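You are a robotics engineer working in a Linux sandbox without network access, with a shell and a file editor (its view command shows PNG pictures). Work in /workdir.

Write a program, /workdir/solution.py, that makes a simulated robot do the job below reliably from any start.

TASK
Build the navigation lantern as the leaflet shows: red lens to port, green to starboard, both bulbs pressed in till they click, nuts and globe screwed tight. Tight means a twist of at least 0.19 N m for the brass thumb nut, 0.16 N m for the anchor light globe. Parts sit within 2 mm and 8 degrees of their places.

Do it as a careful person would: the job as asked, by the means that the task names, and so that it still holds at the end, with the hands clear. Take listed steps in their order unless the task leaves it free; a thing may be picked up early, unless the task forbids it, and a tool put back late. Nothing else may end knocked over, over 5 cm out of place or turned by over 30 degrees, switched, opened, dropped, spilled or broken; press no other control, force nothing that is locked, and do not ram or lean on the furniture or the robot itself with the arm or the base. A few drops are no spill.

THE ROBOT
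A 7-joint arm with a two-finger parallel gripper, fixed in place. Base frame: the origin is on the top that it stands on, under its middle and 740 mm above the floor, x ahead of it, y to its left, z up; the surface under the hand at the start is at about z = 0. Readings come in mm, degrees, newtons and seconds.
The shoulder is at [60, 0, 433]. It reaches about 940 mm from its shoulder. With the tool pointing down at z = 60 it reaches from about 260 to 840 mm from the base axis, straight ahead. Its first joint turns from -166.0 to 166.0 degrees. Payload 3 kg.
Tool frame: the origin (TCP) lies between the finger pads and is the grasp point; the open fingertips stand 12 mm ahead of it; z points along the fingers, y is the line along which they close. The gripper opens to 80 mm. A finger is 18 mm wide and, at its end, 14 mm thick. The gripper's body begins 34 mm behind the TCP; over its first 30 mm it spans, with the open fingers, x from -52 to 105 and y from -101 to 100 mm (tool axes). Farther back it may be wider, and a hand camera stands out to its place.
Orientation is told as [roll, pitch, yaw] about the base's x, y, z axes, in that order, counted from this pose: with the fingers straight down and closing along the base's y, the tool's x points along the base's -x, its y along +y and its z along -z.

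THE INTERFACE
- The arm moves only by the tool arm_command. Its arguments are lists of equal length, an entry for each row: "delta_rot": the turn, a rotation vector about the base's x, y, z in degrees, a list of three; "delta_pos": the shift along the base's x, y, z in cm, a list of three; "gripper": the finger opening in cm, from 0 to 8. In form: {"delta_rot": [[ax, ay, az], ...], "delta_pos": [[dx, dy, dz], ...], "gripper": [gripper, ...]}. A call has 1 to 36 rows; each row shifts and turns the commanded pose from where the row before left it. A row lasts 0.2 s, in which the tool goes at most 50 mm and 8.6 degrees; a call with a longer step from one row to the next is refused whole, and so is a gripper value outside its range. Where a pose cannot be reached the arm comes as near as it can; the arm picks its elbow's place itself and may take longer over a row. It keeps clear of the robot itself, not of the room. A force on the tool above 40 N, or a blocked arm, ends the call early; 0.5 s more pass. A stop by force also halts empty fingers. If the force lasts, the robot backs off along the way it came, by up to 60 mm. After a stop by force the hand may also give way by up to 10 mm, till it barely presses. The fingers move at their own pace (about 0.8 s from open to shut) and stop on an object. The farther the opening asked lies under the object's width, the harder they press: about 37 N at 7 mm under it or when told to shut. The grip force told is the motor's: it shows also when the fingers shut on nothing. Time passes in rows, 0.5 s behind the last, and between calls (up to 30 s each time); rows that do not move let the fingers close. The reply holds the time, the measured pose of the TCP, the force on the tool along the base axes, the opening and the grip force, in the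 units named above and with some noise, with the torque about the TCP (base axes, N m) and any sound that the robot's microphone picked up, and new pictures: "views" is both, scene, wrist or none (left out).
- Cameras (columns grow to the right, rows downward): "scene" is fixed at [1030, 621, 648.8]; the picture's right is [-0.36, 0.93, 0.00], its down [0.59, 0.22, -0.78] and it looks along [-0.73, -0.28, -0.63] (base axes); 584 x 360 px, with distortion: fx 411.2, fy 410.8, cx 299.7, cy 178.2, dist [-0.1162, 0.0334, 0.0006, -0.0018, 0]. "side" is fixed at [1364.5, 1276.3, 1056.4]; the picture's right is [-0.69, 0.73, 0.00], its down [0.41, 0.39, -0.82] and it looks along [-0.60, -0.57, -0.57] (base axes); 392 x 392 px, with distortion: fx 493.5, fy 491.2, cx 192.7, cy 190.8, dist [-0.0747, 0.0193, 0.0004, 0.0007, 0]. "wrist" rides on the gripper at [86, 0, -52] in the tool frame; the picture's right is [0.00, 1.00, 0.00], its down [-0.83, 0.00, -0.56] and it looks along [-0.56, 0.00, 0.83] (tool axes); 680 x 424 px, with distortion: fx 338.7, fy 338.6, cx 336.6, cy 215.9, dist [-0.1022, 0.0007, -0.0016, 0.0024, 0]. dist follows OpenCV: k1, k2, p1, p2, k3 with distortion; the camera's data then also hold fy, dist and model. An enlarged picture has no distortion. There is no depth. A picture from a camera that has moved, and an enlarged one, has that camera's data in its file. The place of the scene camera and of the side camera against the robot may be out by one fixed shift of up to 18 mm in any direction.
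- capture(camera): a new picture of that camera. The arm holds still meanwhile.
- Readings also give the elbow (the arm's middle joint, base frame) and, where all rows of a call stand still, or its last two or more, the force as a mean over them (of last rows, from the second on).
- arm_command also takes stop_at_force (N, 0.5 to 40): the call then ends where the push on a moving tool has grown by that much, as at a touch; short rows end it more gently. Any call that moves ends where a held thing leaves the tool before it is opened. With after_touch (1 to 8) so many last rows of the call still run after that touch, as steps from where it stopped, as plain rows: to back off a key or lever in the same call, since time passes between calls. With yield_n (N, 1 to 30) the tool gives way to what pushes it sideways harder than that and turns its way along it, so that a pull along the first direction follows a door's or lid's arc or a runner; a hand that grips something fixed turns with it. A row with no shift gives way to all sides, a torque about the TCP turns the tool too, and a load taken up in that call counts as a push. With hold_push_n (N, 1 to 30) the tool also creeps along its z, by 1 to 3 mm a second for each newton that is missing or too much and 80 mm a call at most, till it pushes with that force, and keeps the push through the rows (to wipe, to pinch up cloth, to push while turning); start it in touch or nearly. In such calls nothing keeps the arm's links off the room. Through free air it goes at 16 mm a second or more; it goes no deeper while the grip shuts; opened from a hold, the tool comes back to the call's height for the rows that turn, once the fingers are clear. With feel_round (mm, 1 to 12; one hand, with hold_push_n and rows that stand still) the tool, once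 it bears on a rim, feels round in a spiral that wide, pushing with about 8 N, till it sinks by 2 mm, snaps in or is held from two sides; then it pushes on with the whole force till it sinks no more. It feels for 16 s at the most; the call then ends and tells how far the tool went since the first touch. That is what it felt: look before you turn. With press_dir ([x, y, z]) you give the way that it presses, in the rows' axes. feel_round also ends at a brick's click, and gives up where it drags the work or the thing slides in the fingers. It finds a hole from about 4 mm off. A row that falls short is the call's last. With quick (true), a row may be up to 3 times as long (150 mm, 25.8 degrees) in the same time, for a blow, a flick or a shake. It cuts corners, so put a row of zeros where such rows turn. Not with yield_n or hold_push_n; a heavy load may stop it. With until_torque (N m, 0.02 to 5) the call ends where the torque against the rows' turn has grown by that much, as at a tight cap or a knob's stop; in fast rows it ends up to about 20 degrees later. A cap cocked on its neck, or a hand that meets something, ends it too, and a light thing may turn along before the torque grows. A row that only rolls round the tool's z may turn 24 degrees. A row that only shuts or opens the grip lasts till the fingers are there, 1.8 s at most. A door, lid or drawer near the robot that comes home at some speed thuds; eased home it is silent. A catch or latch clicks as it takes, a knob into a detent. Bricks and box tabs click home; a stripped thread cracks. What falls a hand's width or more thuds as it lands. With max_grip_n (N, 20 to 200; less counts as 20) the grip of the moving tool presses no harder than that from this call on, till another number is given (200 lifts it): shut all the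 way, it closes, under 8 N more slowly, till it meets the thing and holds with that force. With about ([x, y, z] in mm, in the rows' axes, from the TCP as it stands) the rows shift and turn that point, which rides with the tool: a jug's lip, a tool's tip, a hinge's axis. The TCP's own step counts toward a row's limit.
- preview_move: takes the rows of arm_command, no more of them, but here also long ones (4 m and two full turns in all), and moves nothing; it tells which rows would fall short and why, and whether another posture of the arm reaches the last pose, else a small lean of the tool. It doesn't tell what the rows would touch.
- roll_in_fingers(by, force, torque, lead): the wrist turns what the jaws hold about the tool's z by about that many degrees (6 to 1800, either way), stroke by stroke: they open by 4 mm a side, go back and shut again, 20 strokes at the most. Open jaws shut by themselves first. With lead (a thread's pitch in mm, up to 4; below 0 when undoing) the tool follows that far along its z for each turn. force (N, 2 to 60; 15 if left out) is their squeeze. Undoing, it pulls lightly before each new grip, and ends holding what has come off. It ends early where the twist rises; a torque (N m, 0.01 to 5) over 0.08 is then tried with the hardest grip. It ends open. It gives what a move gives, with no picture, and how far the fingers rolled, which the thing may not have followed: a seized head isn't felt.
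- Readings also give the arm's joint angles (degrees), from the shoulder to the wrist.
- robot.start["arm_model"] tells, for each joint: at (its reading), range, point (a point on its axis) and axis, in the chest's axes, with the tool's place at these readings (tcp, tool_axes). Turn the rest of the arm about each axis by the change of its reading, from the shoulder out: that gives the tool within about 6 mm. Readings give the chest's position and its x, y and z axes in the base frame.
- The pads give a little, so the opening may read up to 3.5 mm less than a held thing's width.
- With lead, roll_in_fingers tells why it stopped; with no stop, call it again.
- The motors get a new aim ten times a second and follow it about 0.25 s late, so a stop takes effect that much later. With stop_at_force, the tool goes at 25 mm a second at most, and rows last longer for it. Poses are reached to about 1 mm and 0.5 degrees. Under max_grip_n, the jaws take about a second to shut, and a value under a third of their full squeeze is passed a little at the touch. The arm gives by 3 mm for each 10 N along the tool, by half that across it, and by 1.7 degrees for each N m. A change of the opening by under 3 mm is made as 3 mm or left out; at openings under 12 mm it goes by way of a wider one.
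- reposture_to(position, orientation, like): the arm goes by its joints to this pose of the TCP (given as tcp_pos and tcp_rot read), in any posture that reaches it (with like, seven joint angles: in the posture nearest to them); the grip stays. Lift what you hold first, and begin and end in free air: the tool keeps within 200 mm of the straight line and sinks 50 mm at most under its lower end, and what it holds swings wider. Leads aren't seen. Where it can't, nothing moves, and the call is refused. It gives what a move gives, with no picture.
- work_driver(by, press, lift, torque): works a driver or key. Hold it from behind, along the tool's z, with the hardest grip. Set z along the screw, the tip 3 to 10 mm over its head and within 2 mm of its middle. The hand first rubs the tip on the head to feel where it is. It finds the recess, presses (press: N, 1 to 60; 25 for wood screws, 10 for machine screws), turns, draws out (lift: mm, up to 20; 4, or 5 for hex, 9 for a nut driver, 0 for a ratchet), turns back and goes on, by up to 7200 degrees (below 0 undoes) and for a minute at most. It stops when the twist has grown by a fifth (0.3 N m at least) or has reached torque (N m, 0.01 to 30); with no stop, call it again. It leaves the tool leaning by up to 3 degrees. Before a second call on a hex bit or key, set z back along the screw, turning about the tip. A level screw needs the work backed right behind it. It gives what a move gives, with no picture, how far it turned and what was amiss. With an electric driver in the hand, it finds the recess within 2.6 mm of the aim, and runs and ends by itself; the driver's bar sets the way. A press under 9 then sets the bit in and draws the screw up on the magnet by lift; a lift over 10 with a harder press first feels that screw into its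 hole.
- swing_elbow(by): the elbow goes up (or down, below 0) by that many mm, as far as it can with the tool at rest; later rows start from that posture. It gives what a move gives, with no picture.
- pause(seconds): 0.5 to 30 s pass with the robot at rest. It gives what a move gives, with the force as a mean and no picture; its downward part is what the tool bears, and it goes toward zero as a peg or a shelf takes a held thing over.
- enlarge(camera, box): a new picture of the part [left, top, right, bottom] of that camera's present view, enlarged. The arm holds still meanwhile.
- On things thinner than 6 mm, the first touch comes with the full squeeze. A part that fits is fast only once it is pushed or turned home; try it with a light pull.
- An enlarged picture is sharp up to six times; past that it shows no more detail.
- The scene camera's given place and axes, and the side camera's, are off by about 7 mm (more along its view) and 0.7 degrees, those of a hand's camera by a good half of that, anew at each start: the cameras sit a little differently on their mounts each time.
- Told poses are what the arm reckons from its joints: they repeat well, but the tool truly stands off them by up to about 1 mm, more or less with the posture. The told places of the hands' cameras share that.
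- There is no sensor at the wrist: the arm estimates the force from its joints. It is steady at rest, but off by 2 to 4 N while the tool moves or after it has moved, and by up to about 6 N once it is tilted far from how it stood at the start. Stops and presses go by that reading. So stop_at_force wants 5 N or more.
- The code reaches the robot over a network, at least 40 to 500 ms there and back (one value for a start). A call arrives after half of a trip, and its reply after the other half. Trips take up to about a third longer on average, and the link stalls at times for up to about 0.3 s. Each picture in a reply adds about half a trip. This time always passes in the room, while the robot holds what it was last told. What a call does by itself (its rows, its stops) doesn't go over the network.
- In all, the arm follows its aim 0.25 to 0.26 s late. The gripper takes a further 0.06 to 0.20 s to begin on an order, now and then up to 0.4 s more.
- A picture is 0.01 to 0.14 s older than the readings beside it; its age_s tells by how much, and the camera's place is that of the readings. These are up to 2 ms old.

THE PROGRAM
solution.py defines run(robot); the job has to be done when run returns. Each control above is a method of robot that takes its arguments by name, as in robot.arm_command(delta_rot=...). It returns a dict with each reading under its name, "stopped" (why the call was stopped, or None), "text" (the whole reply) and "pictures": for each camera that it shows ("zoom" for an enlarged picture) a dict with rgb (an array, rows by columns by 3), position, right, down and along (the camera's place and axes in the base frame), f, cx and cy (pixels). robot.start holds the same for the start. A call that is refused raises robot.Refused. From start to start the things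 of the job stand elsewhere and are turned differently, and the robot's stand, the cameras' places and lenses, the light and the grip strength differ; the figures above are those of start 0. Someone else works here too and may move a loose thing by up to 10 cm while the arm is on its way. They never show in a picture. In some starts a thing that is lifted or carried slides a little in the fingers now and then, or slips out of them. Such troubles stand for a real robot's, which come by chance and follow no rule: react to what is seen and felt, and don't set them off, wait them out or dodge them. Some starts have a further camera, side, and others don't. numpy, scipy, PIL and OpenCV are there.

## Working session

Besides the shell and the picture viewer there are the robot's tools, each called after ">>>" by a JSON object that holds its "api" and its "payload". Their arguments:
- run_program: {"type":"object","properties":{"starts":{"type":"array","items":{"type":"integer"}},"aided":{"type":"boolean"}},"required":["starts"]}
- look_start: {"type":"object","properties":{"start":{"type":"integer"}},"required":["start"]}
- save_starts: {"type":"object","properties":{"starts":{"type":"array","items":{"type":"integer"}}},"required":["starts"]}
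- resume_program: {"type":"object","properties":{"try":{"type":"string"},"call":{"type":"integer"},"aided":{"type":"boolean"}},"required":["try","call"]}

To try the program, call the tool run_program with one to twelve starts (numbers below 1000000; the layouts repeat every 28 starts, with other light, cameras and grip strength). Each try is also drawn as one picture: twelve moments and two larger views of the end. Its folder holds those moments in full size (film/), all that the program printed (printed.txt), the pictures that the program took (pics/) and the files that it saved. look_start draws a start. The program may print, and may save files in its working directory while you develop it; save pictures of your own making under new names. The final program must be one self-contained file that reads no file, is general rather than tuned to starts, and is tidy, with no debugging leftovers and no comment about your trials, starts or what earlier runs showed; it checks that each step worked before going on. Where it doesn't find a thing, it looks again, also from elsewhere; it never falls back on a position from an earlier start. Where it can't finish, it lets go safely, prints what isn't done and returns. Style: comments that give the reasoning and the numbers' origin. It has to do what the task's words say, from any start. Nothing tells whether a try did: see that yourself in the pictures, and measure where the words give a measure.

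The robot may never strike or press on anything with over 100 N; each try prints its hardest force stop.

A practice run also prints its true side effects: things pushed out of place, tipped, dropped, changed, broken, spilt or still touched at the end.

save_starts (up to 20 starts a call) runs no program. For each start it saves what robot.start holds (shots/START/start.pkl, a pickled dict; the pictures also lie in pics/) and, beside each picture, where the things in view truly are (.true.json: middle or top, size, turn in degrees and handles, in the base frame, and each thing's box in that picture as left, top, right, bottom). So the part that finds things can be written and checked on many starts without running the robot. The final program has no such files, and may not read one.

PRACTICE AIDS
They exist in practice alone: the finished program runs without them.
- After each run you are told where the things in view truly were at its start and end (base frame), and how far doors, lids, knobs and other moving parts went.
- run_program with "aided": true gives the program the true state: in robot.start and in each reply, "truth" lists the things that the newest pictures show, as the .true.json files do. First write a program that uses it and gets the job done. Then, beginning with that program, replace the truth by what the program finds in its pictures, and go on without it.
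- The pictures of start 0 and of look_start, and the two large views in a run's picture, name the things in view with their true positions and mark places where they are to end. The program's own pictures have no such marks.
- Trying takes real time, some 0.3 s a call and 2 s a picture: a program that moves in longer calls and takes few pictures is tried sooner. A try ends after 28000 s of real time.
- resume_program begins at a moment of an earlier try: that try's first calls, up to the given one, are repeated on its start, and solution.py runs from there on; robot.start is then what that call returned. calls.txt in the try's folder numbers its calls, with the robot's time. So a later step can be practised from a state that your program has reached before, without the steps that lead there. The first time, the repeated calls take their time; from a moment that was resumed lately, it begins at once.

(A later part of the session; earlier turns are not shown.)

```bash
cd /workdir && cat src/38_see.py src/40_arm.py
```

```text
# ---------------------------------------------------------------------------------------------
# Finding things by their colours
# ---------------------------------------------------------------------------------------------

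def ramp(v, zero, one):
    return np.clip((v - zero) / (one - zero), 0, 1)


def find_foot(view):
    """The likeliest pose of the foot in a view, and how well it fits: 1 is perfect.

    Seen from above it is a black disc on a white plate with a red and a green label, on khaki.
    """
    red, green, blue = np.log(view.smooth + 4).transpose(2, 0, 1)
    warm, cool = red - green, blue - green
    khaki = ramp(abs(warm - 0.08), 0.13, 0.07) * ramp(abs(cool + 0.22), 0.13, 0.07)
    white = ramp(abs(warm), 0.15, 0.08) * ramp(abs(cool), 0.16, 0.1) * ramp(green, 4.6, 5.0)
    ticks = np.arange(-900, 900, 5.0)
    grid = np.stack(np.meshgrid(ticks, ticks), -1)

    def from_above(picture, z):
        q = carry(inv(view.camera), np.dstack([grid, np.full(grid.shape[:2], z)]))
        uv = view.pixels(q)
        return np.float32(view.sample(uv, picture) * (view.within(uv) & (q[..., 2] > 50)))

    maps = [from_above(white, PLATE_TOP), from_above(khaki, BOARD_TOP),
            from_above(ramp(green, 4.6, 4.2), RIM),
            from_above(ramp(warm, 0.25, 0.45) * ramp(cool, -0.35, -0.2), PLATE_TOP),
            from_above(ramp(warm, -0.1, -0.25) * ramp(cool, 0.05, -0.05), PLATE_TOP)]
    near = grid[150:211, 150:211]
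    best = (0, None)
    for yaw in range(0, 360, 6):
        x, y = (near @ turn(Z, yaw)[:2, :2]).transpose(2, 0, 1)
        r, out = np.hypot(x, y), np.maximum(abs(x) - 85, abs(y) - 100)
        port, starboard = ((abs(x + 51) < 10) & (abs(y - side) < 21) for side in (75, -75))
        areas = [(out < 0) & (r > 60) & ~port & ~starboard, (out > 5) & (out < 30), r < 45,
                 port, starboard]
        score = np.mean([cv2.filter2D(m, -1, np.float32(a / a.sum())) for m, a in zip(maps, areas)], 0)
        if score.max() > best[0]:
            best = (score.max(), pose([*grid.reshape(-1, 2)[score.argmax()], 0], turn(Z, yaw)))
    return best


def disc(radius):
    return cv2.getStructuringElement(cv2.MORPH_ELLIPSE, (2 * radius + 1,) * 2)


def grown(mask, by):
    return cv2.dilate(np.uint8(mask), disc(by))


# gain is the area explained less the area contradicted, purity the same as a share, and seen the
# share of the silhouette that is in sight.
Match = namedtuple("Match", "gain purity seen kind T")


class Scan:
    """A view laid flat over the table, a pixel to the millimetre, and sorted by colour.

    hiding are the shapes, with their poses, behind which nothing can be told. khaki is the board's
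    colour, for a view that shows too little of it.
    """

    CORNER, SIZE, LEVEL = np.array([-380, -480]), (1040, 620), 25.0

    def __init__(self, view, foot, hiding, khaki=None):
        self.view, self.foot, self.eye = view, foot, carry(inv(foot), view.camera[:3, 3])
        y, x = np.indices(self.SIZE, np.float32) + self.CORNER[::-1, None, None]
        q = carry(inv(view.camera) @ foot, np.dstack([x, y, np.full(self.SIZE, self.LEVEL)]))
        uv = view.pixels(q)

        def behind(*things):
            return view.sample(uv, grown(np.max([view.mask(*t) for t in things], 0), 3)) > 0

        # Farther off, or at a flatter angle, a lens's wall is under two pixels thick.
        far = np.linalg.norm(q, axis=2) > min(520, 2.2 * (self.eye[2] - self.LEVEL))
        self.open = view.within(uv, 4) & (q[..., 2] > 20) & ~far & ~behind(*hiding)
        self.open[[0, -1]] = self.open[:, [0, -1]] = False
        self.left = self.open.copy()  # what no known part explains yet
        colour = np.log(view.sample(uv) + 4)
        board = self.open & (level_at(x, y) == BOARD_TOP)
        self.khaki = np.median(colour[board], 0) if board.sum() > 8000 or khaki is None else khaki
        r, light, b = np.float32(colour - self.khaki).transpose(2, 0, 1)
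        warm, cool = r - light, b - light
        # Against the board, shadows keep their hue, wood is 0.15 warmer, and grey is 0.3 bluer.
        red, green = ramp(warm, 0.35, 0.55), ramp(warm, -0.18, -0.32) * ramp(cool, 0.1, 0)
        grey = (1 - red) * (1 - green)
        black = ramp(light, -0.7, -1.0) * ramp(b - r, -0.02, 0.08) * grey
        pale = np.maximum(ramp(b - r, 0.08, 0.18), ramp(light, 0.15, 0.3)) * (grey - black)
        # A bulb's yellow dots look like the board: close them.
        pale = np.minimum(cv2.morphologyEx(pale, cv2.MORPH_CLOSE, disc(3)), grey - black)
        brass = ramp(cool, -0.18, -0.3) * ramp(abs(warm - 0.1), 0.25, 0.18) * ramp(light, 0, -0.2)
        self.colours = dict(red=red, green=green, black=black, pale=pale, brass=brass)
        labels, plate = behind((LABELS, foot)), behind((PLATE_BLOCK, foot))
        self.blind = dict(red=labels, green=labels, pale=plate, brass=behind((HOLDERS, foot)))

    def flat(self, points):
        """Where points in the foot's frame fall in the scan."""
        ray = points - self.eye
        stretch = (self.LEVEL - self.eye[2]) / np.minimum(ray[..., 2:], -20)
        return self.eye[:2] + ray[..., :2] * stretch - self.CORNER

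    def stencil(self, shape, T, border=7):
        """The silhouette of a shape at pose T, and its corner in the scan."""
        uv = self.flat(carry(inv(self.foot) @ T, shape.triangles))
        corner = np.floor(uv.min((0, 1))).astype(int) - border
        out = np.zeros((np.ceil(uv.max((0, 1))).astype(int) + border + 1 - corner)[::-1], np.uint8)
        a, b = uv[:, 1] - uv[:, 0], uv[:, 2] - uv[:, 0]
        for triangle in np.int32((uv[a[:, 0] * b[:, 1] > a[:, 1] * b[:, 0]] - corner) * 8):
            cv2.fillConvexPoly(out, triangle, 1, shift=3)
        return out, corner

    def window(self, corner, shape):
        """The index of a rectangle of the scan; beyond the scan its border repeats."""
        return np.ix_(*((corner[1 - i] + np.arange(shape[i])).clip(0, self.SIZE[i] - 1)
                        for i in (0, 1)))

    def evidence(self, kind, within):
        """Where this kind's colours could be seen, and where they are."""
        told = np.float32(within & ~self.blind.get(kind.colours[0], np.False_))
        return told, np.float32(sum(self.colours[c] for c in kind.colours)) * told

    def match(self, kind, T, slide=0, evidence=None):
        """Slides a part's silhouette to where it covers most of its colour and little else."""
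        inside, corner = self.stencil(kind.shape, T)
        band = grown(inside, 6) - grown(inside, 2)
        told, own = (m[self.window(corner - slide, np.add(inside.shape, 2 * slide))]
                     for m in evidence or self.evidence(kind, self.open))
        seen, hit, spill = (cv2.matchTemplate(m, np.float32(k), cv2.TM_CCORR)
                            for m, k in ((told, inside), (own, inside), (own, band)))
        gain = 2 * hit - seen - spill
        at = np.unravel_index(gain.argmax(), gain.shape)
        shrink = (self.eye[2] - carry(T, kind.shape.middle)[2]) / (self.eye[2] - self.LEVEL)
        return Match(gain[at], hit[at] / (seen[at] + spill[at] + 1), seen[at] / inside.sum(), kind,
                     shifted(T, self.foot[:3, :2] @ np.subtract(at[::-1], slide) * shrink))

    def sharpness(self, match):
        """Pixels to the millimetre on a matched part, less by the share that is hidden."""
        middle = carry(inv(self.view.camera) @ match.T, match.kind.shape.middle)
        return match.seen * self.view.f[0] / np.linalg.norm(middle)

    def explain(self, kind, T):
        inside, corner = self.stencil(kind.shape, T)
        self.left[self.window(corner, inside.shape)] &= grown(inside, 3) == 0

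    def patches(self):
        """The largest coloured patch that is left and could be a part, again and again."""
        some = sum(m * ~self.blind.get(c, np.False_) for c, m in self.colours.items())
        for _ in range(20):
            _, labels, stats, _ = cv2.connectedComponentsWithStats(
                np.uint8(cv2.GaussianBlur(some * self.left, (0, 0), 1.2) > 0.55))
            area = stats[:, cv2.CC_STAT_AREA]
            # From a nut's third to the deck with a neighbour; the background is larger.
            area = np.where((area > 130) & (area < 25000), area, 0)
            if not area.any():
                return
            yield labels == area.argmax()

    def guesses(self, patch):
        """The parts, in each way that they can rest, that would best explain a patch."""
        rows, columns = np.nonzero(patch)
        ray = np.r_[columns.mean() + self.CORNER[0], rows.mean() + self.CORNER[1], self.LEVEL] - self.eye
        slide = int(max(np.ptp(rows), np.ptp(columns)) / 3) + 12
        found = []
        for kind in KINDS:
            if self.colours[kind.colours[0]][patch].sum() < max(50, 0.15 * len(rows)):
                continue
            evidence = self.evidence(kind, self.left)
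            for rest in range(len(kind.rests)):
                height = carry(kind.resting(rest, 0, 0, BOARD_TOP, 0), kind.shape.middle)[2]
                x, y, _ = self.eye + ray * (height - self.eye[2]) / ray[2]
                round_ = kind.turned and abs(kind.rests[rest][2, 2]) > 0.5
                ring = [self.match(kind, self.foot @ kind.resting(rest, x, y, level_at(x, y), yaw),
                                   slide, evidence) for yaw in range(0, 360, 360 if round_ else 12)]
                found += [m for i, m in enumerate(ring)
                          if m.gain >= max(ring[i - 1].gain, ring[(i + 1) % len(ring)].gain)]
        return sorted((m for m in found if m.purity > 0.4 and m.seen > 0.35), key=lambda m: -m.gain)
# ---------------------------------------------------------------------------------------------
# The arm
# ---------------------------------------------------------------------------------------------

class Trouble(Exception):
    """A step did not work; the message says what was seen or felt."""


def told_pose(reading):
    R = Rotation.from_euler("xyz", reading["tcp_rot"], degrees=True).as_matrix()
    return pose(reading["tcp_pos"], R @ FINGERS_DOWN)


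class Chain:
    """The arm's joints, for many postures at once."""

    def __init__(self, start):
        model = start["arm_model"]
        chest = pose(start["chest position"], np.transpose(start["chest axes"]))
        self.at = np.array(model["at"])
        self.low, self.high = np.transpose(model["range"])
        self.points = carry(chest, model["point"])
        self.axes = unit(np.array(model["axis"]) @ chest[:3, :3].T)
        self.tool = chest @ pose(model["tcp"], Rotation.from_matrix(
            np.transpose(model["tool_axes"])).as_matrix())
        self.cross = np.array([np.cross(np.eye(3), a) for a in self.axes])

    def forward(self, q):
        """For postures q: a point on each joint's axis, the axes, and the tool's pose."""
        a = np.radians(q - self.at)[..., None, None]
        turns = np.eye(3) + np.sin(a) * self.cross + (1 - np.cos(a)) * (self.cross @ self.cross)
        R, t = np.tile(np.eye(3), (len(q), 1, 1)), np.zeros((len(q), 3))
        points, axes = [], []
        for j in range(7):
            points.append(R @ self.points[j] + t)
            axes.append(R @ self.axes[j])
            R = R @ turns[:, j]
            t = points[-1] - R @ self.points[j]
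        T = np.tile(np.eye(4), (len(q), 1, 1))
        T[:, :3, :3], T[:, :3, 3] = R, t
        return np.stack(points, 1), np.stack(axes, 1), T @ self.tool

    def solve(self, T, seed=None):
        """Elbow-up postures for tool poses T, and the degrees left to the nearest joint limit.

        The third joint stays at zero, so a pose has one posture and its path can be foreseen.
        """
        T = np.reshape(T, (-1, 4, 4))
        if seed is None:
            wrist = T[:, :3, 3] - 200 * T[:, :3, 2] - self.points[0]
            q = np.tile([0.0, 15, 0, 125, 0, 45, 0], (len(T), 1))
            q[:, 0] = heading(wrist.T)
            down = Rotation.from_matrix(T[:, :3, :3] @ FINGERS_DOWN).as_quat()
            q[:, 6] = q[:, 0] - 2 * np.degrees(np.arctan2(down[:, 2], down[:, 3]))
        else:
            q = np.array(np.broadcast_to(seed, (len(T), 7)))
        free, busy = [0, 1, 3, 4, 5, 6], np.arange(len(T))
        for _ in range(25):
            points, axes, now = self.forward(q[busy])
            off = Rotation.from_matrix(T[busy, :3, :3] @ now[:, :3, :3].transpose(0, 2, 1))
            # A radian counts as 300 mm, about the distance from the wrist to the fingers.
            miss = np.c_[T[busy, :3, 3] - now[:, :3, 3], 300 * off.as_rotvec()]
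            far = np.linalg.norm(miss, axis=1) > 0.3
            J = np.concatenate([np.cross(axes, now[:, None, :3, 3] - points), 300 * axes], 2)
            busy, J, miss = busy[far], J[far][:, free], miss[far]
            if not len(busy):
                break
            step = np.linalg.solve(J @ J.transpose(0, 2, 1) + 60 * np.eye(6), J @ miss[..., None])
            step = np.degrees(step[..., 0])
            q[np.ix_(busy, free)] += step / np.maximum(1, np.abs(step).max(1) / 25)[:, None]
        middle = (self.low + self.high) / 2
        q = middle + wrap(q - middle)
        # The elbow loses its leverage when nearly straight, and a forearm rolled far over would
        # flip the wrist on the way there.
        low = np.maximum(self.low, [-180, -90, -180, 35, -115, -30, -360])
        high = np.minimum(self.high, [180, 90, 180, 180, 115, 180, 360])
        room = np.minimum(q - low, high - q).min(1)
        room[busy] = -99
        return q, room


class Arm:
    """The robot's controls, in poses. Rows add to the commanded pose, so that is kept as aim."""

    def __init__(self, robot):
        self.robot = robot
        self.chain = Chain(robot.start)
        self.sounds = []
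        self.note(robot.start)
        self.aim, self.opening = self.tool, self.width

    def note(self, reply):
        self.reply = reply
        if reply.get("heard"):
            self.sounds.append(reply["heard"])
        self.short = reply.get("out of reach, approached as far as the arm can")
        self.stopped = reply["stopped"] or self.short
        self.tool, self.joints = told_pose(reply), np.array(reply["joint angles"])
        self.width, self.force = reply["width"], np.array(reply["wrist_force"])
        self.torque = np.array(reply["wrist_torque"])
        return reply

    def jump(self, T, q, splits=3):
        """Goes by the joints to pose T in posture q; a way that is refused is taken in halves."""
        angles = Rotation.from_matrix(T[:3, :3] @ FINGERS_DOWN).as_euler("xyz", degrees=True)
        try:
            self.note(self.robot.reposture_to(position=T[:3, 3].tolist(),
                                              orientation=angles.tolist(), like=q.tolist()))
        except self.robot.Refused as refusal:
            if not splits:
                raise Trouble(f"the arm can't go there: {refusal}")
            half = (self.joints + q) / 2
            return (self.jump(self.chain.forward(half[None])[2][0], half, splits - 1)
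                    and self.jump(T, q, splits - 1))
        self.aim = self.tool if self.stopped else T
        return not self.stopped

    def follow(self, poses, openings=None, **options):
        """Takes the aim through these poses, a row for each; False if the robot stopped early."""
        openings = openings or [self.opening] * len(poses)
        for k in range(0, len(poses), 36):
            steps = list(zip([self.aim] + poses[k:k + 35], poses[k:k + 36]))
            self.note(self.robot.arm_command(
                delta_pos=[((b - a)[:3, 3] / 10).tolist() for a, b in steps],
                delta_rot=[rotvec(b[:3, :3] @ a[:3, :3].T).tolist() for a, b in steps],
                gripper=[float(w) / 10 for w in openings[k:k + 36]], **options))
            self.opening = openings[k:k + 36][-1]
            self.aim = self.tool if self.stopped or "hold_push_n" in options else steps[-1][1]
            if self.stopped:
                return False
        return True

    def between(self, A, B, step):
        shift, swing = (B - A)[:3, 3], rotvec(B[:3, :3] @ A[:3, :3].T)
        n = int(max(np.linalg.norm(shift) / step, np.linalg.norm(swing) / 8)) + 1
        return [pose(A[:3, 3] + shift * k / n, turn(swing, k / n) @ A[:3, :3])
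                for k in range(1, n + 1)]

    def line(self, T, step=25.0, **options):
        """Goes straight to T, by step mm a row at most."""
        return self.follow(self.between(self.aim, T, step), **options)

    def along(self, poses, step=35.0, **options):
        """Goes from the first of these close poses to the last, by every second one."""
        poses = poses[:-1:2] + poses[-1:]
        return self.follow([T for leg in zip(poses, poses[1:]) for T in self.between(*leg, step)],
                           **options)

    def grip(self, opening, **options):
        return self.follow([self.aim], [np.clip(opening, 0, 80)], **options)

    def roll(self, **options):
        """Turns what is between the fingers with the robot's own strokes; they end open."""
        self.note(self.robot.roll_in_fingers(**options))
        self.aim, self.opening = self.tool, self.width
```

```bash
cd /workdir && cat src/50_plan.py
```

```text
# ---------------------------------------------------------------------------------------------
# Room for the hand
# ---------------------------------------------------------------------------------------------

def shell(x0, x1, y0, y1, z0, z1, step):
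    """Points on a box's faces, at most step apart."""
    ticks = [np.linspace(a, b, int(np.ceil((b - a) / step)) + 1)
             for a, b in ((x0, x1), (y0, y1), (z0, z1))]
    grid = np.stack(np.meshgrid(*ticks), -1).reshape(-1, 3)
    return grid[(np.isclose(grid, [x0, y0, z0]) | np.isclose(grid, [x1, y1, z1])).any(1)]


# The hand in the tool's frame, from its data sheet and from pictures of it. A finger is given
# from its pad outward.
FINGER = np.vstack([shell(-9, 9, 0, 14, -6, 12, 4.7), shell(-9, 9, 0, 20, -16, -11, 5),
                    shell(-10, 10, 0, 26, -33, -21, 5.3)])
BODY = np.vstack([shell(-19, 19, -101, 101, -58, -34, 12), shell(-26, 26, -101, 101, -106, -70, 13),
                  shell(-52, -29, -16, 16, -81, -45, 12), shell(74, 98, -13, 13, -66, -50, 12),
                  shell(85, 109, -13, 13, -82, -64, 12), shell(30, 82, -6, 6, -90, -78, 12),
                  Shape(lathe([(45, -155), (45, -107), (44, -107), (44, -155)], n=20)).surface(16)])
LINK_RADIUS = 60.0  # the wrist's and the forearm's
# The robot's own mounting plate and base. With the margins below, the hand stays the 8 mm from
# them that the arm keeps by itself.
STAND = Shape(block(-194, 148, -131, 217, 0, 106) + block(-100, 60, -85, 85, 0, 240)
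              + moved(lathe([(0, 0), (68, 0), (68, 300), (0, 300)], n=16), pose([60, 0, 0])))


class Ground:
    """The height of what stands on the table, on a millimetre grid round the foot.

    All is taken as solid down to the table, so the way straight up is always free.
    """

    CORNER, SIZE = np.array([-520, -720]), (1440, 1000)

    def __init__(self, foot, solids):
        self.to_grid = shifted(inv(foot), -np.r_[self.CORNER, 0])
        self.bare = np.zeros(self.SIZE, np.float32)
        for triangles in solids:
            self.draw(triangles)
        self.layers = {}

    def draw(self, triangles):
        q = carry(self.to_grid, triangles)
        low = np.clip(q[..., :2].min((0, 1)) - 1, 0, self.SIZE[::-1]).astype(int)
        high = np.clip(q[..., :2].max((0, 1)) + 2, 0, self.SIZE[::-1]).astype(int)
        patch = self.bare[low[1]:high[1], low[0]:high[0]]
        if patch.size:
            new, tops = np.zeros_like(patch), triangles[..., 2].max(1)
            corners = np.round((q[..., :2] - low) * 8).astype(np.int32)
            for k in np.argsort(tops):
                cv2.fillConvexPoly(new, corners[k], float(tops[k]), shift=3)
            np.maximum(patch, new, out=patch)

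    def with_more(self, triangles):
        other = copy.copy(self)
        other.bare, other.layers = self.bare.copy(), {}
        other.draw(triangles)
        return other

    def height(self, points, margin):
        """The highest thing within margin mm of each point, measured level."""
        cell = max(1, margin // 6)
        if margin not in self.layers:
            coarse = cv2.dilate(self.bare, np.ones((cell, cell)), anchor=(0, 0))[::cell, ::cell]
            self.layers[margin] = cv2.dilate(coarse, disc(margin // cell))
        layer, A = self.layers[margin], self.to_grid.astype(points.dtype)
        u, v = (((points @ A[i, :3] + A[i, 3] + 0.5) / cell).astype(np.int32) for i in (0, 1))
        return layer[v.clip(0, layer.shape[0] - 1), u.clip(0, layer.shape[1] - 1)]

    def gap(self, T, points, margin):
        """For tool poses T, the least height of these points of the tool over the ground."""
        T = T.astype(np.float32)
        p = points.astype(np.float32) @ T[:, :3, :3].transpose(0, 2, 1) + T[:, None, :3, 3]
        return (p[..., 2] - self.height(p, margin)).min(1)

    def finger_gap(self, T, opening, margin):
        half = np.broadcast_to(opening, len(T))[:, None] / 2 * T[:, :3, 1]
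        gaps = []
        for side in (1, -1):
            U = T.copy()
            U[:, :3, 3] += side * half
            gaps.append(self.gap(U, FINGER * (1, side, 1), margin))
        return np.minimum(*gaps)

    def link_gap(self, chain, q):
        """The same for the links, as balls from behind the hand to half way up the forearm."""
        points, _, T = chain.forward(q)
        balls = [T[:, :3, 3] - 195 * T[:, :3, 2]]
        balls += [points[:, 4] + s * (points[:, 3] - points[:, 4]) for s in (0, 0.2, 0.4, 0.6)]
        p = np.stack(balls, 1)
        return np.min([p[..., 2] - self.height(p, int(r * LINK_RADIUS)) - h * LINK_RADIUS
                       for r, h in ((0.5, 1.0), (0.8, 0.87), (1.0, 0.6))], 0).min(1)


TALLEST = BOARD_TOP + 57  # the globe's top, as it stands on the board
HOVER = 60.0  # the hand comes straight down from this high, and looks first
TIP_GAP = 1.2  # between the fingertips and the board: what the arm and the camera err in height


def raised(T, by):
    T = np.array(T)
    T[..., 2, 3] += by
    return T


def tilt_cost(T):
    tilt = np.degrees(np.arccos(np.clip(-T[..., 2, 2], -1, 1)))
    return np.where(tilt < 72, tilt / 30 + (tilt / 40) ** 2, np.inf)


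def rate(chain, ground, T, opening, wanted=True):
    """A cost for each tool pose, infinite where it is out of reach or touches; and its posture."""
    cost, q = np.full(len(T), np.inf), np.zeros((len(T), 7))
    opening = np.broadcast_to(opening, len(T))
    k = np.flatnonzero((tilt_cost(T) < np.inf) & wanted)
    k = k[ground.gap(T[k], BODY[::9], 7) > 3]
    k = k[ground.finger_gap(T[k], opening[k], 2) > 0.9]
    k = k[ground.gap(T[k], BODY, 7) > 3]
    if len(k):
        q[k], room = chain.solve(T[k])
        room = np.minimum(room, chain.solve(raised(T[k], 15), q[k])[1] + 1)
        good = (room > 2) & (ground.link_gap(chain, q[k]) > 3)
        k, room = k[good], room[good]
        cost[k] = (np.maximum(0, 12 - room) / 4 + (ground.finger_gap(T[k], opening[k], 4) < 0.9)
                   + (ground.gap(T[k], BODY, 14) < 8) + tilt_cost(T[k]))
    return cost, q


def way_is_free(chain, ground, q0, q1, opening, load):
    """Whether the hand, and the points of a load in it, pass well clear from posture q0 to q1."""
    q = np.linspace(q0, q1, int(np.abs(q1 - q0).max() / 1.5) + 3)
    T = chain.forward(q)[2]
    gaps = [ground.finger_gap(T, opening, 14), ground.gap(T, BODY, 14), ground.link_gap(chain, q)]
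    # A loose part may have been put anywhere since it was seen: keep over the tallest.
    lowest = FINGER
    if load is not None:
        gaps.append(ground.gap(T, load, 14))
        lowest = np.vstack([FINGER, load])
    return np.min(gaps) > 10 and (T[:, 2, :3] @ lowest.T + T[:, 2, 3:]).min() > TALLEST


def column(chain, T, q):
    """The poses straight above T, 15 mm apart, as high as the arm reaches; and their postures.

    Where the elbow can't fold or stretch enough, the hand leans by as little as will do.
    """
    across = unit(np.cross(Z, T[:3, 3] - chain.points[0]))
    turns = [turn(across, lean) @ T[:3, :3] for lean in (0, 5, -5, 10, -10, 15, -15, 20, -20)]
    poses = np.array([[pose(T[:3, 3] + rise * Z, R) for R in turns] for rise in range(15, 460, 15)])
    postures, room = chain.solve(poses, q * (1, 1, 0, 1, 1, 1, 1))
    good = room.reshape(len(poses), -1) > 1
    level = np.arange(np.argmin(np.r_[good.any(1), False]))
    lean = good.argmax(1)[level]
    return [T, *poses[level, lean]], [q, *postures.reshape(len(poses), -1, 7)[level, lean]]


def above(chain, T, q, rise):
    """The pose of that column which is at least so high above T, and its posture."""
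    poses, postures = column(chain, T, q)
    k = min(int(np.ceil(rise / 15)), len(poses) - 1)
    return poses[k], postures[k]


def find_way(chain, ground, ends, postures, opening, load):
    """The lowest free way between two poses: straight up, across by the joints, straight down.

    Gives the poses on the way up, the posture in which to arrive, and the poses on the way down.
    """
    (up, leave), (down, arrive) = (column(chain, T, q) for T, q in zip(ends, postures))
    for i, j in sorted(itertools.product(range(len(up)), range(len(down))), key=sum):
        step = up[i][2, 3] - down[j][2, 3]
        if abs(step) < 8 or (i == 0 or j == len(down) - 1) and step > 0 or (
                j == 0 or i == len(up) - 1) and step < 0:
            if way_is_free(chain, ground, leave[i], arrive[j], opening, load):
                return up[:i + 1], arrive[j], down[j::-1]
    raise Trouble("no free way to the next pose")


# ---------------------------------------------------------------------------------------------
# Choosing a grasp
# ---------------------------------------------------------------------------------------------

# reach is the tool's pose in the part's frame as the fingers come down, and grasp the same once
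# they have shut and squared the part. target is the part's pose at the end. A carry that is not
# final only sets the part down where, or how, it can be taken better.
Carry = namedtuple("Carry", "cost reach grasp opening width touch pick_q final target put put_q",
                   defaults=(None, None, None))


def release_for(width):
    return np.clip(width + 8, 12, 80)


def list_picks(chain, ground, kind, T, askew=()):
    """The grasps that are possible on a part at T, as carries without a target, best first.

    askew are angles by which the fingers may stand off square, so that the part turns as they shut.
    """
    k = np.flatnonzero(tilt_cost(T @ kind.grasps) < np.inf)
    closing = (T @ kind.grasps[k])[:, :3, 1]
    # Where a part lies at a slant, only level fingers get down to its lower edge.
    slant = (abs(closing[:, 2]) > 0.07) & (abs(closing[:, 2]) < 0.35)
    swing = np.vstack([np.tile(a * Z, (len(k), 1)) for a in (0, *askew)]
                      + [np.degrees(np.cross(closing, unit(closing * (1, 1, 0))))[slant]])
    k = np.r_[np.tile(k, 1 + len(askew)), k[slant]]
    square = T @ kind.grasps[k]
    tools = square.copy()
    tools[:, :3, :3] = turn(swing) @ square[:, :3, :3]
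    off = np.linalg.norm(swing, axis=1)
    # 6 mm a side allow for what the camera and the arm err; 3 mm where that doesn't fit.
    crowded = ground.with_more(carry(T, kind.shape.triangles))
    span = kind.widths[k] + np.sin(np.radians(off)) * np.where(kind.widths[k] < 10, 18, 12)
    wide, narrow = (np.clip(span + 2 * gap, 12, 80) for gap in (6, 3))
    tight = crowded.finger_gap(tools, narrow, 2) > np.minimum(crowded.finger_gap(tools, wide, 2), 0) + 2
    tight &= crowded.finger_gap(tools, wide, 2) < 0
    opening = np.where(tight, narrow, wide)
    # On a low part the hand stays up by as much as its fingertips need.
    lift = np.maximum(0, TIP_GAP - crowded.finger_gap(tools, opening, 2))
    cost, q = rate(chain, crowded, raised(tools, lift), opening, lift < 15)
    good = cost < np.inf
    k, square, tools, off, tight, opening, lift, cost, q = (
        v[good] for v in (k, square, tools, off, tight, opening, lift, cost, q))
    # On a very low one the fingertips go down till they touch.
    touch = (lift > 0) & (kind.bite(inv(T) @ raised(tools, lift))[1] < 4)
    reach, grasp = (inv(T) @ raised(t, lift - TIP_GAP * touch) for t in (tools, square))
    sides, bite = kind.bite(reach)
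    good = (bite > (3.5 if kind.turned and not askew else 1.2)) & (sides.max(0) < opening / 2 - 1.5)
    good &= abs(kind.bite(grasp)[0].sum(0) - kind.widths[k]) < 2
    good &= ground.finger_gap(raised(tools, lift), kind.widths[k], 1) > 0.5
    cost += kind.costs[k] + lift / 4 + np.maximum(0, 6 - bite) / 2 + off / 8 + 2 * tight + touch
    return [Carry(cost[i], reach[i], grasp[i], opening[i], kind.widths[k[i]], touch[i], q[i],
                  kind.final[k[i]] and lift[i] < 3 and off[i] == 0)
            for i in np.argsort(cost) if good[i]]


def list_puts(chain, ground, picks, targets_for):
    """The carries that take one of these picks to one of its targets, best first."""
    found, best = [], np.inf
    for pick in picks:
        if pick.cost > best:
            continue
        targets, extra = targets_for(pick)
        # What is laid on its side needs no squaring: it can be let go just as it was taken.
        upright = targets[0, 2, 2] > 0.9
        tools = raised(targets @ (pick.grasp if upright else pick.reach), TIP_GAP * pick.touch)
        cost, q = rate(chain, ground, tools, release_for(pick.width))
        cost += pick.cost + extra + np.abs(q - pick.pick_q).max(1) / 200
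        found += [pick._replace(cost=cost[i], target=targets[i], put=tools[i], put_q=q[i])
                  for i in np.flatnonzero(cost < np.inf)]
        best = min(best, cost.min())
    return sorted(found, key=lambda c: c.cost)


def varied(carries, count):
    """The first few carries whose targets differ clearly from each other."""
    kept = []
    for c in carries:
        gaps = (untwist(inv(c.target) @ k.target) for k in kept)
        if all(np.linalg.norm(g[:3]) > 90 or np.linalg.norm(g[3:]) > 50 for g in gaps):
            kept.append(c)
            yield c
        if len(kept) == count:
            return


def free_spots(chain, ground, foot, near):
    """Clear places on the board within easy reach, and a cost for each."""
    x, y = np.meshgrid(np.arange(BOARD[0] + 40, BOARD[1] - 39, 10),
                       np.arange(BOARD[2] + 40, BOARD[3] - 39, 10))
    p = carry(foot, np.c_[x.ravel(), y.ravel(), np.full(x.size, BOARD_TOP)])
    level = foot[2, 3] + BOARD_TOP + 1
    reach = np.linalg.norm((p - chain.points[0])[:, :2], axis=1)
    p = p[(ground.height(p, 42) < level) & (reach > 320) & (reach < 730)]
    cost = (np.linalg.norm(p - near, axis=1) / 300 + (ground.height(p, 60) > level)
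            + (ground.height(p, 130) > 90))
    keep = []
    for i in np.argsort(cost):
        if not keep or np.linalg.norm(p[keep] - p[i], axis=1).min() > 35:
            keep.append(i)
    return p[keep], cost[keep]


def set_downs(chain, ground, kind, picks, rest, spots, spot_cost):
    """The carries that leave the part on a free spot, resting in the given way."""
    yaws = range(0, 360, 20)
    targets = np.array([kind.resting(rest, *p, yaw) for p in spots for yaw in yaws])

    def targets_for(pick):
        # A round part lies on any side: take the one that faces away from the hand.
        roll = -heading(pick.grasp[:3, 2]) if kind.turned and rest else 0
        return targets @ pose(R=turn(Z, roll)), np.repeat(spot_cost, len(yaws))

    least = [p.cost + tilt_cost(targets_for(p)[0][0] @ p.grasp) for p in picks]
    usable = [picks[i]._replace(final=False) for i in np.argsort(least) if least[i] < np.inf]
    return list_puts(chain, ground, usable[:12], targets_for)


def choose_carry(chain, ground, foot, kind, T, seats, picks=None, stops=3):
    """The next carry on the way from pose T to one of the seats, with that many stops at most."""
    picks = list_picks(chain, ground, kind, T) if picks is None else picks
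    if kind.rest_of(T) == 0:
        direct = list_puts(chain, ground, [p for p in picks if p.final], lambda pick: (seats, 0))
        if direct:
            return direct[0]
    if not stops or not picks:
        return None
    spots, spot_cost = free_spots(chain, ground, foot, carry(T, kind.shape.middle))
    # Upright at once if it can be done; else onto a side first, where it can be stood up.
    sides = [r for r, R in enumerate(kind.rests) if abs(R[2, 2]) < 0.5]
    for left in range(stops if len(spots) else 0):
        for rest in sides if left else [0]:
            for option in varied(set_downs(chain, ground, kind, picks, rest, spots, spot_cost), 6):
                if choose_carry(chain, ground, foot, kind, option.target, seats, stops=left):
                    return option
    return None
```

```bash
cd /workdir && cat src/60_bench.py src/dev_log.py build.py
```

```text
# ---------------------------------------------------------------------------------------------
# Getting about and looking
# ---------------------------------------------------------------------------------------------

class Part:
    """A part of the kit at pose T, with the scan that showed it and how sharply."""

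    def __init__(self, kind, T, scan=None, sharp=0.0):
        self.kind, self.T, self.scan, self.sharp = kind, T, scan, sharp

    def middle(self):
        return carry(self.T, self.kind.shape.middle)


def about(point, v):
    """The small motion v with its turn about this point."""
    return pose(point) @ twist(v) @ pose(-np.asarray(point))


def around(point, radius):
    return point + radius * np.vstack([np.eye(3), -np.eye(3)])


# From CLOSE a picture shows the 10 cm round a part that it may have been moved by; from WIDE, half
# of the board. The SWEEP's places (foot's frame) cover the board and the table round it.
CLOSE, WIDE = 190, 320
SWEEP = [(-40, 280), (-30, -270), (-170, 90), (110, 0), (-170, -110), (-250, 320), (-250, -320),
         (100, 340), (100, -340)]


class Bench:
    """What is known of the table, with the means to move over it and to look at it."""

    def __init__(self, robot):
        self.robot, self.arm = robot, Arm(robot)
        self.chain = self.arm.chain
        self.wide = View(robot.start["pictures"]["wrist"])
        self.on_tool = inv(self.arm.tool) @ self.wide.told
        self.mount = pose()  # how the hand's camera truly sits, against its told place
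        self.foot = self.leaflet = self.khaki = self.lost = None
        self.loose, self.mounted = [], []

    def lantern(self):
        """The foot and all that is on it by now, as shapes with their poses."""
        return ([(s, self.foot) for s in (FOOT, POSTS, PEDESTAL)]
                + [(p.kind.shape, p.T) for p in self.mounted])

    def furniture(self):
        return [(BASKET, self.foot), (STAND, pose()), self.leaflet]

    def ground(self, without=None, more=()):
        things = [(s, self.foot) for s in (BOARD_BLOCK, PLATE_BLOCK, HOLDERS, SOCKET)]
        things += [(p.kind.shape, p.T) for p in self.loose if p is not without]
        return Ground(self.foot, [carry(T, s.triangles)
                                  for s, T in [*things, *self.lantern(), *self.furniture(), *more]])

    def travel(self, T, q, ground, load=None):
        arm = self.arm
        up, q, down = find_way(self.chain, ground, [arm.aim, T], [arm.joints, q], arm.width, load)
        if not (arm.along(up) and arm.jump(down[0], q) and arm.along(down)):
            raise Trouble(f"stopped on the way: {arm.stopped}")

    def look(self, points=None):
        """An enlarged picture from the hand, of all that it sees or round these points."""
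        box = np.r_[0, 0, self.wide.size]
        if points is not None:
            uv = self.wide.pixels(carry(inv(self.arm.tool @ self.on_tool @ self.mount), points))
            half = self.wide.size / 2 * np.clip((np.ptp(uv, axis=0) / self.wide.size).max(), 0.2, 1)
            middle = np.clip((uv.min(0) + uv.max(0)) / 2, half, self.wide.size - half)
            box = np.r_[middle - half, middle + half]
        reply = self.robot.enlarge(camera="wrist", box=box.round().astype(int).tolist())
        view = View(reply["pictures"]["zoom"], self.arm.width)
        view.camera, view.tool = view.told @ self.mount, view.told @ inv(self.on_tool)
        return view

    def look_at(self, target, distance, ground, leans=(0, 15, 34), unlike=(), radius=None):
        """Aims the camera at the target from the handiest side that differs from earlier views."""
        camera = self.on_tool @ self.mount
        turns = [turn(Z, yaw) @ FINGERS_DOWN @ turn(Y, lean) @ turn(X, roll)
                 for yaw in range(0, 360, 15) for lean in leans for roll in (0, -20, 20)]
        T = np.array([pose(target - R @ carry(camera, [0, 0, distance]), R) for R in turns])
        cost, q = rate(self.chain, ground, raised(T, -20), 80)
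        q, room = self.chain.solve(T, q)
        eyes = (T @ camera)[:, :3, 3]
        sight = target + unit(eyes - target)[:, None] * np.arange(45, distance, 5)[:, None]
        cost += 6 * (ground.height(sight, 14) > sight[..., 2]).any(1)
        cost += np.abs(q - self.arm.joints).max(1) / 60 + np.where(room > 2, 0, np.inf)
        for view in unlike:
            cost += 4 * (T[:, :3, 1] @ view.tool[:3, 1] > np.cos(np.radians(70)))
        if cost.min() == np.inf:
            if distance > 600:
                raise Trouble("no place from which to look there")
            return self.look_at(target, distance + 70, ground, (0, 15, 34), unlike, radius)
        self.travel(T[cost.argmin()], q[cost.argmin()], ground)
        self.arm.opening < 80 and self.arm.grip(80)
        return self.look(radius and around(target, radius))

    def hand_in(self, view):
        """The fingers as something that hides what lies behind them."""
        return fingers(view.width), view.tool

    def sighting(self, view, shape, place, blockers=()):
        """A shape at pose place(x) in a view, behind the fingers and these shapes."""
        back = inv(view.camera)
        return Sighting(view, shape, lambda x: back @ place(x),
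                        [(s, back @ T) for s, T in [self.hand_in(view), *blockers]])

    def fit(self, views, shape, T, spread, reach, blockers=(), prior=None):
        """A shape's pose near T in these views, and the share of its outline that they bear out.

        spread is in the base's axes. The pose is as the first view has it: in another posture
        the arm errs otherwise, by about a millimetre.
        """
        middle = carry(T, shape.middle)
        sightings = [self.sighting(v, shape, lambda x, i=i: shifted(
            about(middle, x[:6]) @ T, x[3 + 3 * i:6 + 3 * i] * (i > 0)), blockers)
            for i, v in enumerate(views)]
        x = settle(sightings, np.r_[spread, np.ones(3 * len(views) - 3)], reach,
                   prior=prior and (lambda x: prior(about(middle, x[:6]) @ T)))
        seen = sum(s.seen for s in sightings)
        return about(middle, x[:6]) @ T, sum(s.support * s.seen for s in sightings) / max(seen, 60)

    # ----- The things that stay where they are -----

    def calibrate(self, views, reach):
        """Finds the foot and the camera's true seat on the hand together, from several sides."""
        foot = self.foot
        sightings = [self.sighting(v, shape, lambda x, v=v: (
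            v.camera @ inv(v.told @ twist(x[:6])) @ foot @ twist(x[6:])), self.lantern())
            for v in views for shape in (PLATE, LABELS)]
        # The camera is off by about 4 mm and 0.4 degrees; the foot stands flat on the table.
        x = settle(sightings, [5, 5, 5, 0.6, 0.6, 0.6, 20, 20, 0.7, 0.05, 0.05, 5], reach,
                   np.r_[untwist(self.mount), np.zeros(6)],
                   lambda x: np.array([(foot @ twist(x[6:]))[2, 3] / 0.5]))
        self.mount, self.foot = twist(x[:6]), foot @ twist(x[6:])
        for v in views:
            v.camera = v.told @ self.mount
        return np.average([s.support for s in sightings], weights=[s.seen + 1 for s in sightings])

    def foot_in(self, view, blockers=()):
        """The foot's pose as this view has it: aiming by that takes the arm's own error out."""
        sightings = [self.sighting(view, shape, lambda x: self.foot @ twist(x),
                                   [*self.lantern(), *blockers]) for shape in (PLATE, LABELS)]
        return self.foot @ twist(settle(sightings, [1, 1, 0.7, 0.1, 0.1, 0.2], 2.5))

    def first_look(self):
        """Finds the foot from above all that stands on the table; gives the view."""
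        arm, views = self.arm, []
        pictures = list(self.robot.start["pictures"].values())
        for tries in range(5):
            score, self.foot = max((find_foot(View(p)) for p in pictures), key=lambda f: f[0])
            # The foot itself scores 0.7 and more; anything else stays under 0.6.
            if score < 0.65:
                # Perhaps the arm hides it: look at the table a side at a time.
                self.foot = pose(turn(Z, heading(arm.tool[:3, 3]) + 50 * (-1) ** tries * (tries + 1))
                                 @ [480, 0, 0])
            ceiling = Ground(self.foot, [carry(self.foot, Shape(
                block(-520, 480, -720, 720, 0, LEAFLET_TOP + 5)).triangles)])
            views.append(self.look_at(carry(self.foot, [60, 0, 20]), 500, ceiling, (15, 34), views))
            score, foot = find_foot(views[-1])
            if score > 0.65:
                self.foot = foot
                if self.calibrate(views[-1:], 14) > 0.6:
                    return views[-1]
            pictures = list(self.robot.capture(camera="scene")["pictures"].values())
        raise Trouble("the lantern's foot is nowhere to be seen")

    def orient(self):
        """Measures the foot, the camera's seat and the leaflet, and lists the loose parts."""
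        views = [self.first_look()]

        def unsurveyed():
            # The leaflet stands just off the board's bow edge, up to 60 mm to either side.
            self.leaflet = leaflet_room(60), self.foot @ pose([BOARD[1] + 18, 0, 0])
            return self.ground(more=[(Shape(block(*BOARD, 0, TALLEST)), self.foot)])

        for leans, distance in (((34,), 260), ((0,), 220), ((0,), 220), ((0,), 220)):
            views.append(self.look_at(carry(self.foot, [0, 0, 30]), distance, unsurveyed(), leans,
                                      views[1:]))
            support = self.calibrate(views, 10)
        if support < 0.7:
            raise Trouble("the pictures of the foot don't agree")
        for x, y in SWEEP[:2]:
            views.append(self.look_at(carry(self.foot, [x, y, 20]), WIDE, unsurveyed(), (15, 34)))
        self.calibrate(views, 4)
        self.find_leaflet(views)
        for view in views[:0:-1]:
            self.notice(view)

    def find_leaflet(self, views):
        fits = []
        for side in (-45, -15, 15, 45):
            guess = self.foot @ pose([BOARD[1] + 34, side, 0])
            sightings = [self.sighting(v, LEAFLET, lambda x: guess @ twist(x), self.lantern())
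                         for v in views]
            x = settle(sightings, [8, 20, 0.3, 0.05, 0.05, 3], 20)
            fits.append((np.average([s.support for s in sightings],
                                    weights=[s.seen + 1 for s in sightings]), guess @ twist(x)))
        support, T = max(fits, key=lambda f: f[0])
        if support > 0.6:
            self.leaflet = leaflet_room(3), T

    # ----- The loose parts -----

    def lay(self, kind, T, views, blockers):
        """Fits a part that rests on the table. Only on uneven ground can it lean."""
        spin = 0.01 if kind.turned and abs(T[2, 2]) > 0.9 else 8
        back, eye, middle = inv(self.foot), views[0].camera[:3, 3], carry(T, kind.shape.middle)
        sunk = level_at(*carry(back, middle)[:2]) - carry(back @ T, kind.shape.corners)[:, 2].min()
        flat = shifted(T, (middle - eye) * sunk / (middle - eye)[2])
        best = self.fit(views, kind.shape, flat, [4, 4, 0.3, 0.05, 0.05, spin], 5, blockers)
        cloud = carry(back @ best[0], kind.cloud)
        if best[1] < 0.85 and (np.ptp(level_at(*cloud.T[:2])) or (clearances(cloud) < 4).sum() > 1):
            leaning = self.fit(views, kind.shape, best[0], [5, 5, 5, 10, 10, spin], 8, blockers,
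                               lambda U: clearances(carry(back @ U, kind.cloud)).min(keepdims=True))
            if leaning[1] > best[1] + 0.1:
                return leaning[0], leaning[1] - 0.05
        return best

    def identify(self, scan, patch, former):
        """The part that a patch shows, or None. former are the parts that were thereabouts."""
        guesses = scan.guesses(patch)
        usual = {g.kind: g for g in guesses[::-1] if not g.kind.oddness(g.T)}
        blockers = self.lantern() + [(p.kind.shape, p.T) for p in self.loose]
        blockers += [(s, raised(self.foot, -1)) for s in (PLATE_BLOCK, HOLDERS)]
        best = (0, None)
        for i, guess in enumerate(guesses):
            kind = guess.kind
            if guess.gain < 0.5 * guesses[0].gain or i > 3 and usual.get(kind) is not guess:
                continue
            T, support = self.lay(kind, guess.T, [scan.view], blockers)
            match = scan.match(kind, T, 0, scan.evidence(kind, scan.left))
            score = support + match.purity + match.gain / max(guesses[0].gain, 1) / 2
            # One view can mistake a standing part for a lying one; two can't.
            for earlier in [p.scan for p in former if p.scan
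                            and np.linalg.norm(p.middle() - carry(T, kind.shape.middle)) < 50][:1]:
                then = earlier.match(kind, T, 3)
                if then.purity > 0.4 and then.seen > 0.3:
                    both = self.lay(kind, T, [scan.view, earlier.view], blockers)
                    if both[1] > max(0.7, support - 0.15):
                        T, score = both[0], score + (both[1] + then.purity - 1) / 2
            score -= 0.2 * kind.oddness(T)
            if score > best[0] and support > 0.65 and match.purity > 0.45:
                best = (score, Part(kind, kind.levelled(T), scan, scan.sharpness(match)))
        return best[1]

    def notice(self, view, afresh=None, hiding=()):
        """Brings the list of loose parts up to date with a view; gives those found anew in it."""
        scan = Scan(view, self.foot, [self.hand_in(view), *self.lantern(), *self.furniture(),
                                      *hiding], self.khaki)
        self.khaki, doubted, found = scan.khaki, {}, []
        for part in self.loose[:]:
            match = scan.match(part.kind, part.T, 4)
            if match.seen > 0.5 and (part is afresh or match.purity < 0.4
                                     or scan.sharpness(match) > 1.3 * part.sharp):
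                self.loose.remove(part)
                doubted[part] = match.purity
            else:
                scan.explain(part.kind, part.T)
        for patch in scan.patches():
            part = self.identify(scan, patch, doubted)
            if part:
                found.append(part)
                self.loose.append(part)
                scan.explain(part.kind, part.T)
            else:
                scan.left &= ~patch
        # What still shows its colour, though no shape fitted it, stays on the list as it was.
        self.loose += [part for part, purity in doubted.items() if purity > 0.4 and all(
            np.linalg.norm(part.middle() - p.middle()) > 30 for p in found)]
        return found

    def find(self, kind, shun=()):
        """A loose part of this kind, seen just now from close by; last of all one at shun."""
        visits = []
        for _ in range(18):
            def nearest(parts):
                return sorted(parts, key=lambda p: np.linalg.norm(p.middle() - self.arm.tool[:3, 3])
                              + 1e3 * sum(np.linalg.norm(p.middle() - s) < 20 for s in shun))

            # Where it was seen, where it was lost, what could be mistaken for it, and all over.
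            places = [(p.middle(), CLOSE, 3, p) for p in nearest(self.loose) if p.kind is kind]
            places += [(self.lost, WIDE, 2, None)] * (self.lost is not None)
            places += [(p.middle(), CLOSE, 1, p) for p in nearest(self.loose)
                       if p.kind is not kind and p.kind.colours[0] == kind.colours[0] and p.sharp < 1]
            places += [(carry(self.foot, [x, y, 20]), WIDE, 1, None) for x, y in SWEEP]
            earlier = [[view for there, far, view in visits
                        if far == distance and np.linalg.norm(there - place) < 30]
                       for place, distance, _, _ in places]
            k = np.argmin([len(views) // place[2] for views, place in zip(earlier, places)])
            place, distance, _, part = places[k]
            view = self.look_at(place, distance, self.ground(), unlike=earlier[k],
                                radius=part and 100)
            visits.append((place, distance, view))
            self.lost = place if part and part.kind is kind else self.lost
            found = [p for p in self.notice(view, part) if p.kind is kind and p.sharp > 0.9
                     and np.linalg.norm(p.middle() - place) < 120]
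            if part and found:
                self.lost = None
                return min(found, key=lambda p: np.linalg.norm(p.middle() - place))
        raise Trouble(f"no {kind.name} is to be seen")
import pickle, time, traceback
np.set_printoptions(precision=2, suppress=True, linewidth=200)
class Spy:
    """dev only: records all calls"""
    def __init__(self, robot):
        self._r = robot; self.start = robot.start; self.Refused = robot.Refused; self.log = [('start', {}, robot.start)]
        self._f = open('trace.txt', 'w'); self._p = open('log.pkl', 'wb'); pickle.dump(self.log[0], self._p); self.n = 0
    def say(self, *a):
        print('   #', *a, file=self._f, flush=True)
    def __getattr__(self, name):
        fn = getattr(self._r, name)
        def call(**kw):
            self.n += 1
            short = {k: v for k, v in kw.items() if k not in ('delta_pos', 'delta_rot', 'gripper', 'like')}
            for k in ('position', 'orientation', 'box'):
                if k in short: short[k] = np.round(short[k], 1).tolist()
            if 'delta_pos' in kw:
                short = dict(n=len(kw['gripper']), d=np.round(np.sum(kw['delta_pos'], 0) * 10, 1).tolist(), r=np.round(np.sum(kw['delta_rot'], 0), 1).tolist(), g=round(kw['gripper'][-1] * 10, 1), **short)
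            try: r = fn(**kw)
            except Exception as e:
                print(self.n, name, short, 'REFUSED', e, file=self._f, flush=True); pickle.dump((name, kw, None), self._p); raise
            known = ('time', 'tcp_pos', 'tcp_rot', 'wrist_force', 'wrist_torque', 'width', 'grasp_force', 'joint angles', 'elbow', 'chest position', 'chest axes', 'text', 'pictures', 'truth', 'stopped', "joints allow a turn about the tool's z of")
            extra = [l for l in r['text'].split('\n') if l.split(':')[0] not in known and not l.startswith(('zoom', 'wrist', 'scene', 'side', 'picture'))]
            s = ''
            if 'tcp_pos' in r and name not in ('enlarge', 'capture'): s = 't%.0f p%s r%s F%s M%s w%s g%s' % (r['time'], r['tcp_pos'], r['tcp_rot'], r['wrist_force'], r['wrist_torque'], r['width'], r['grasp_force'])
            print(self.n, name, str(short).replace("'", '').replace(', ', ','), '->', s.replace(', ', ','), r['stopped'] or '', ' | '.join(extra), file=self._f, flush=True)
            r2 = dict(r)
            if 'pictures' in r2: r2['pictures'] = {k: dict(v, rgb=cv2.imencode('.png', v['rgb'])[1]) for k, v in r2['pictures'].items()}
            pickle.dump((name, kw, r2), self._p); self._p.flush()
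            return r
        return call
import sys,glob
main=sys.argv[1] if len(sys.argv)>1 else None
files=sorted(glob.glob('/workdir/src/[0-8]*.py'))
if main in (None,'dev'): files.append('/workdir/src/90_run.py')
if main: files.append('/workdir/src/dev_log.py')
if main and main!='dev': files.append(main)
open('/workdir/solution.py','w').write('\n\n\n'.join(open(f).read().strip('\n') for f in files)+'\n')
print(len(open('/workdir/solution.py').read().split('\n')),'lines')
```

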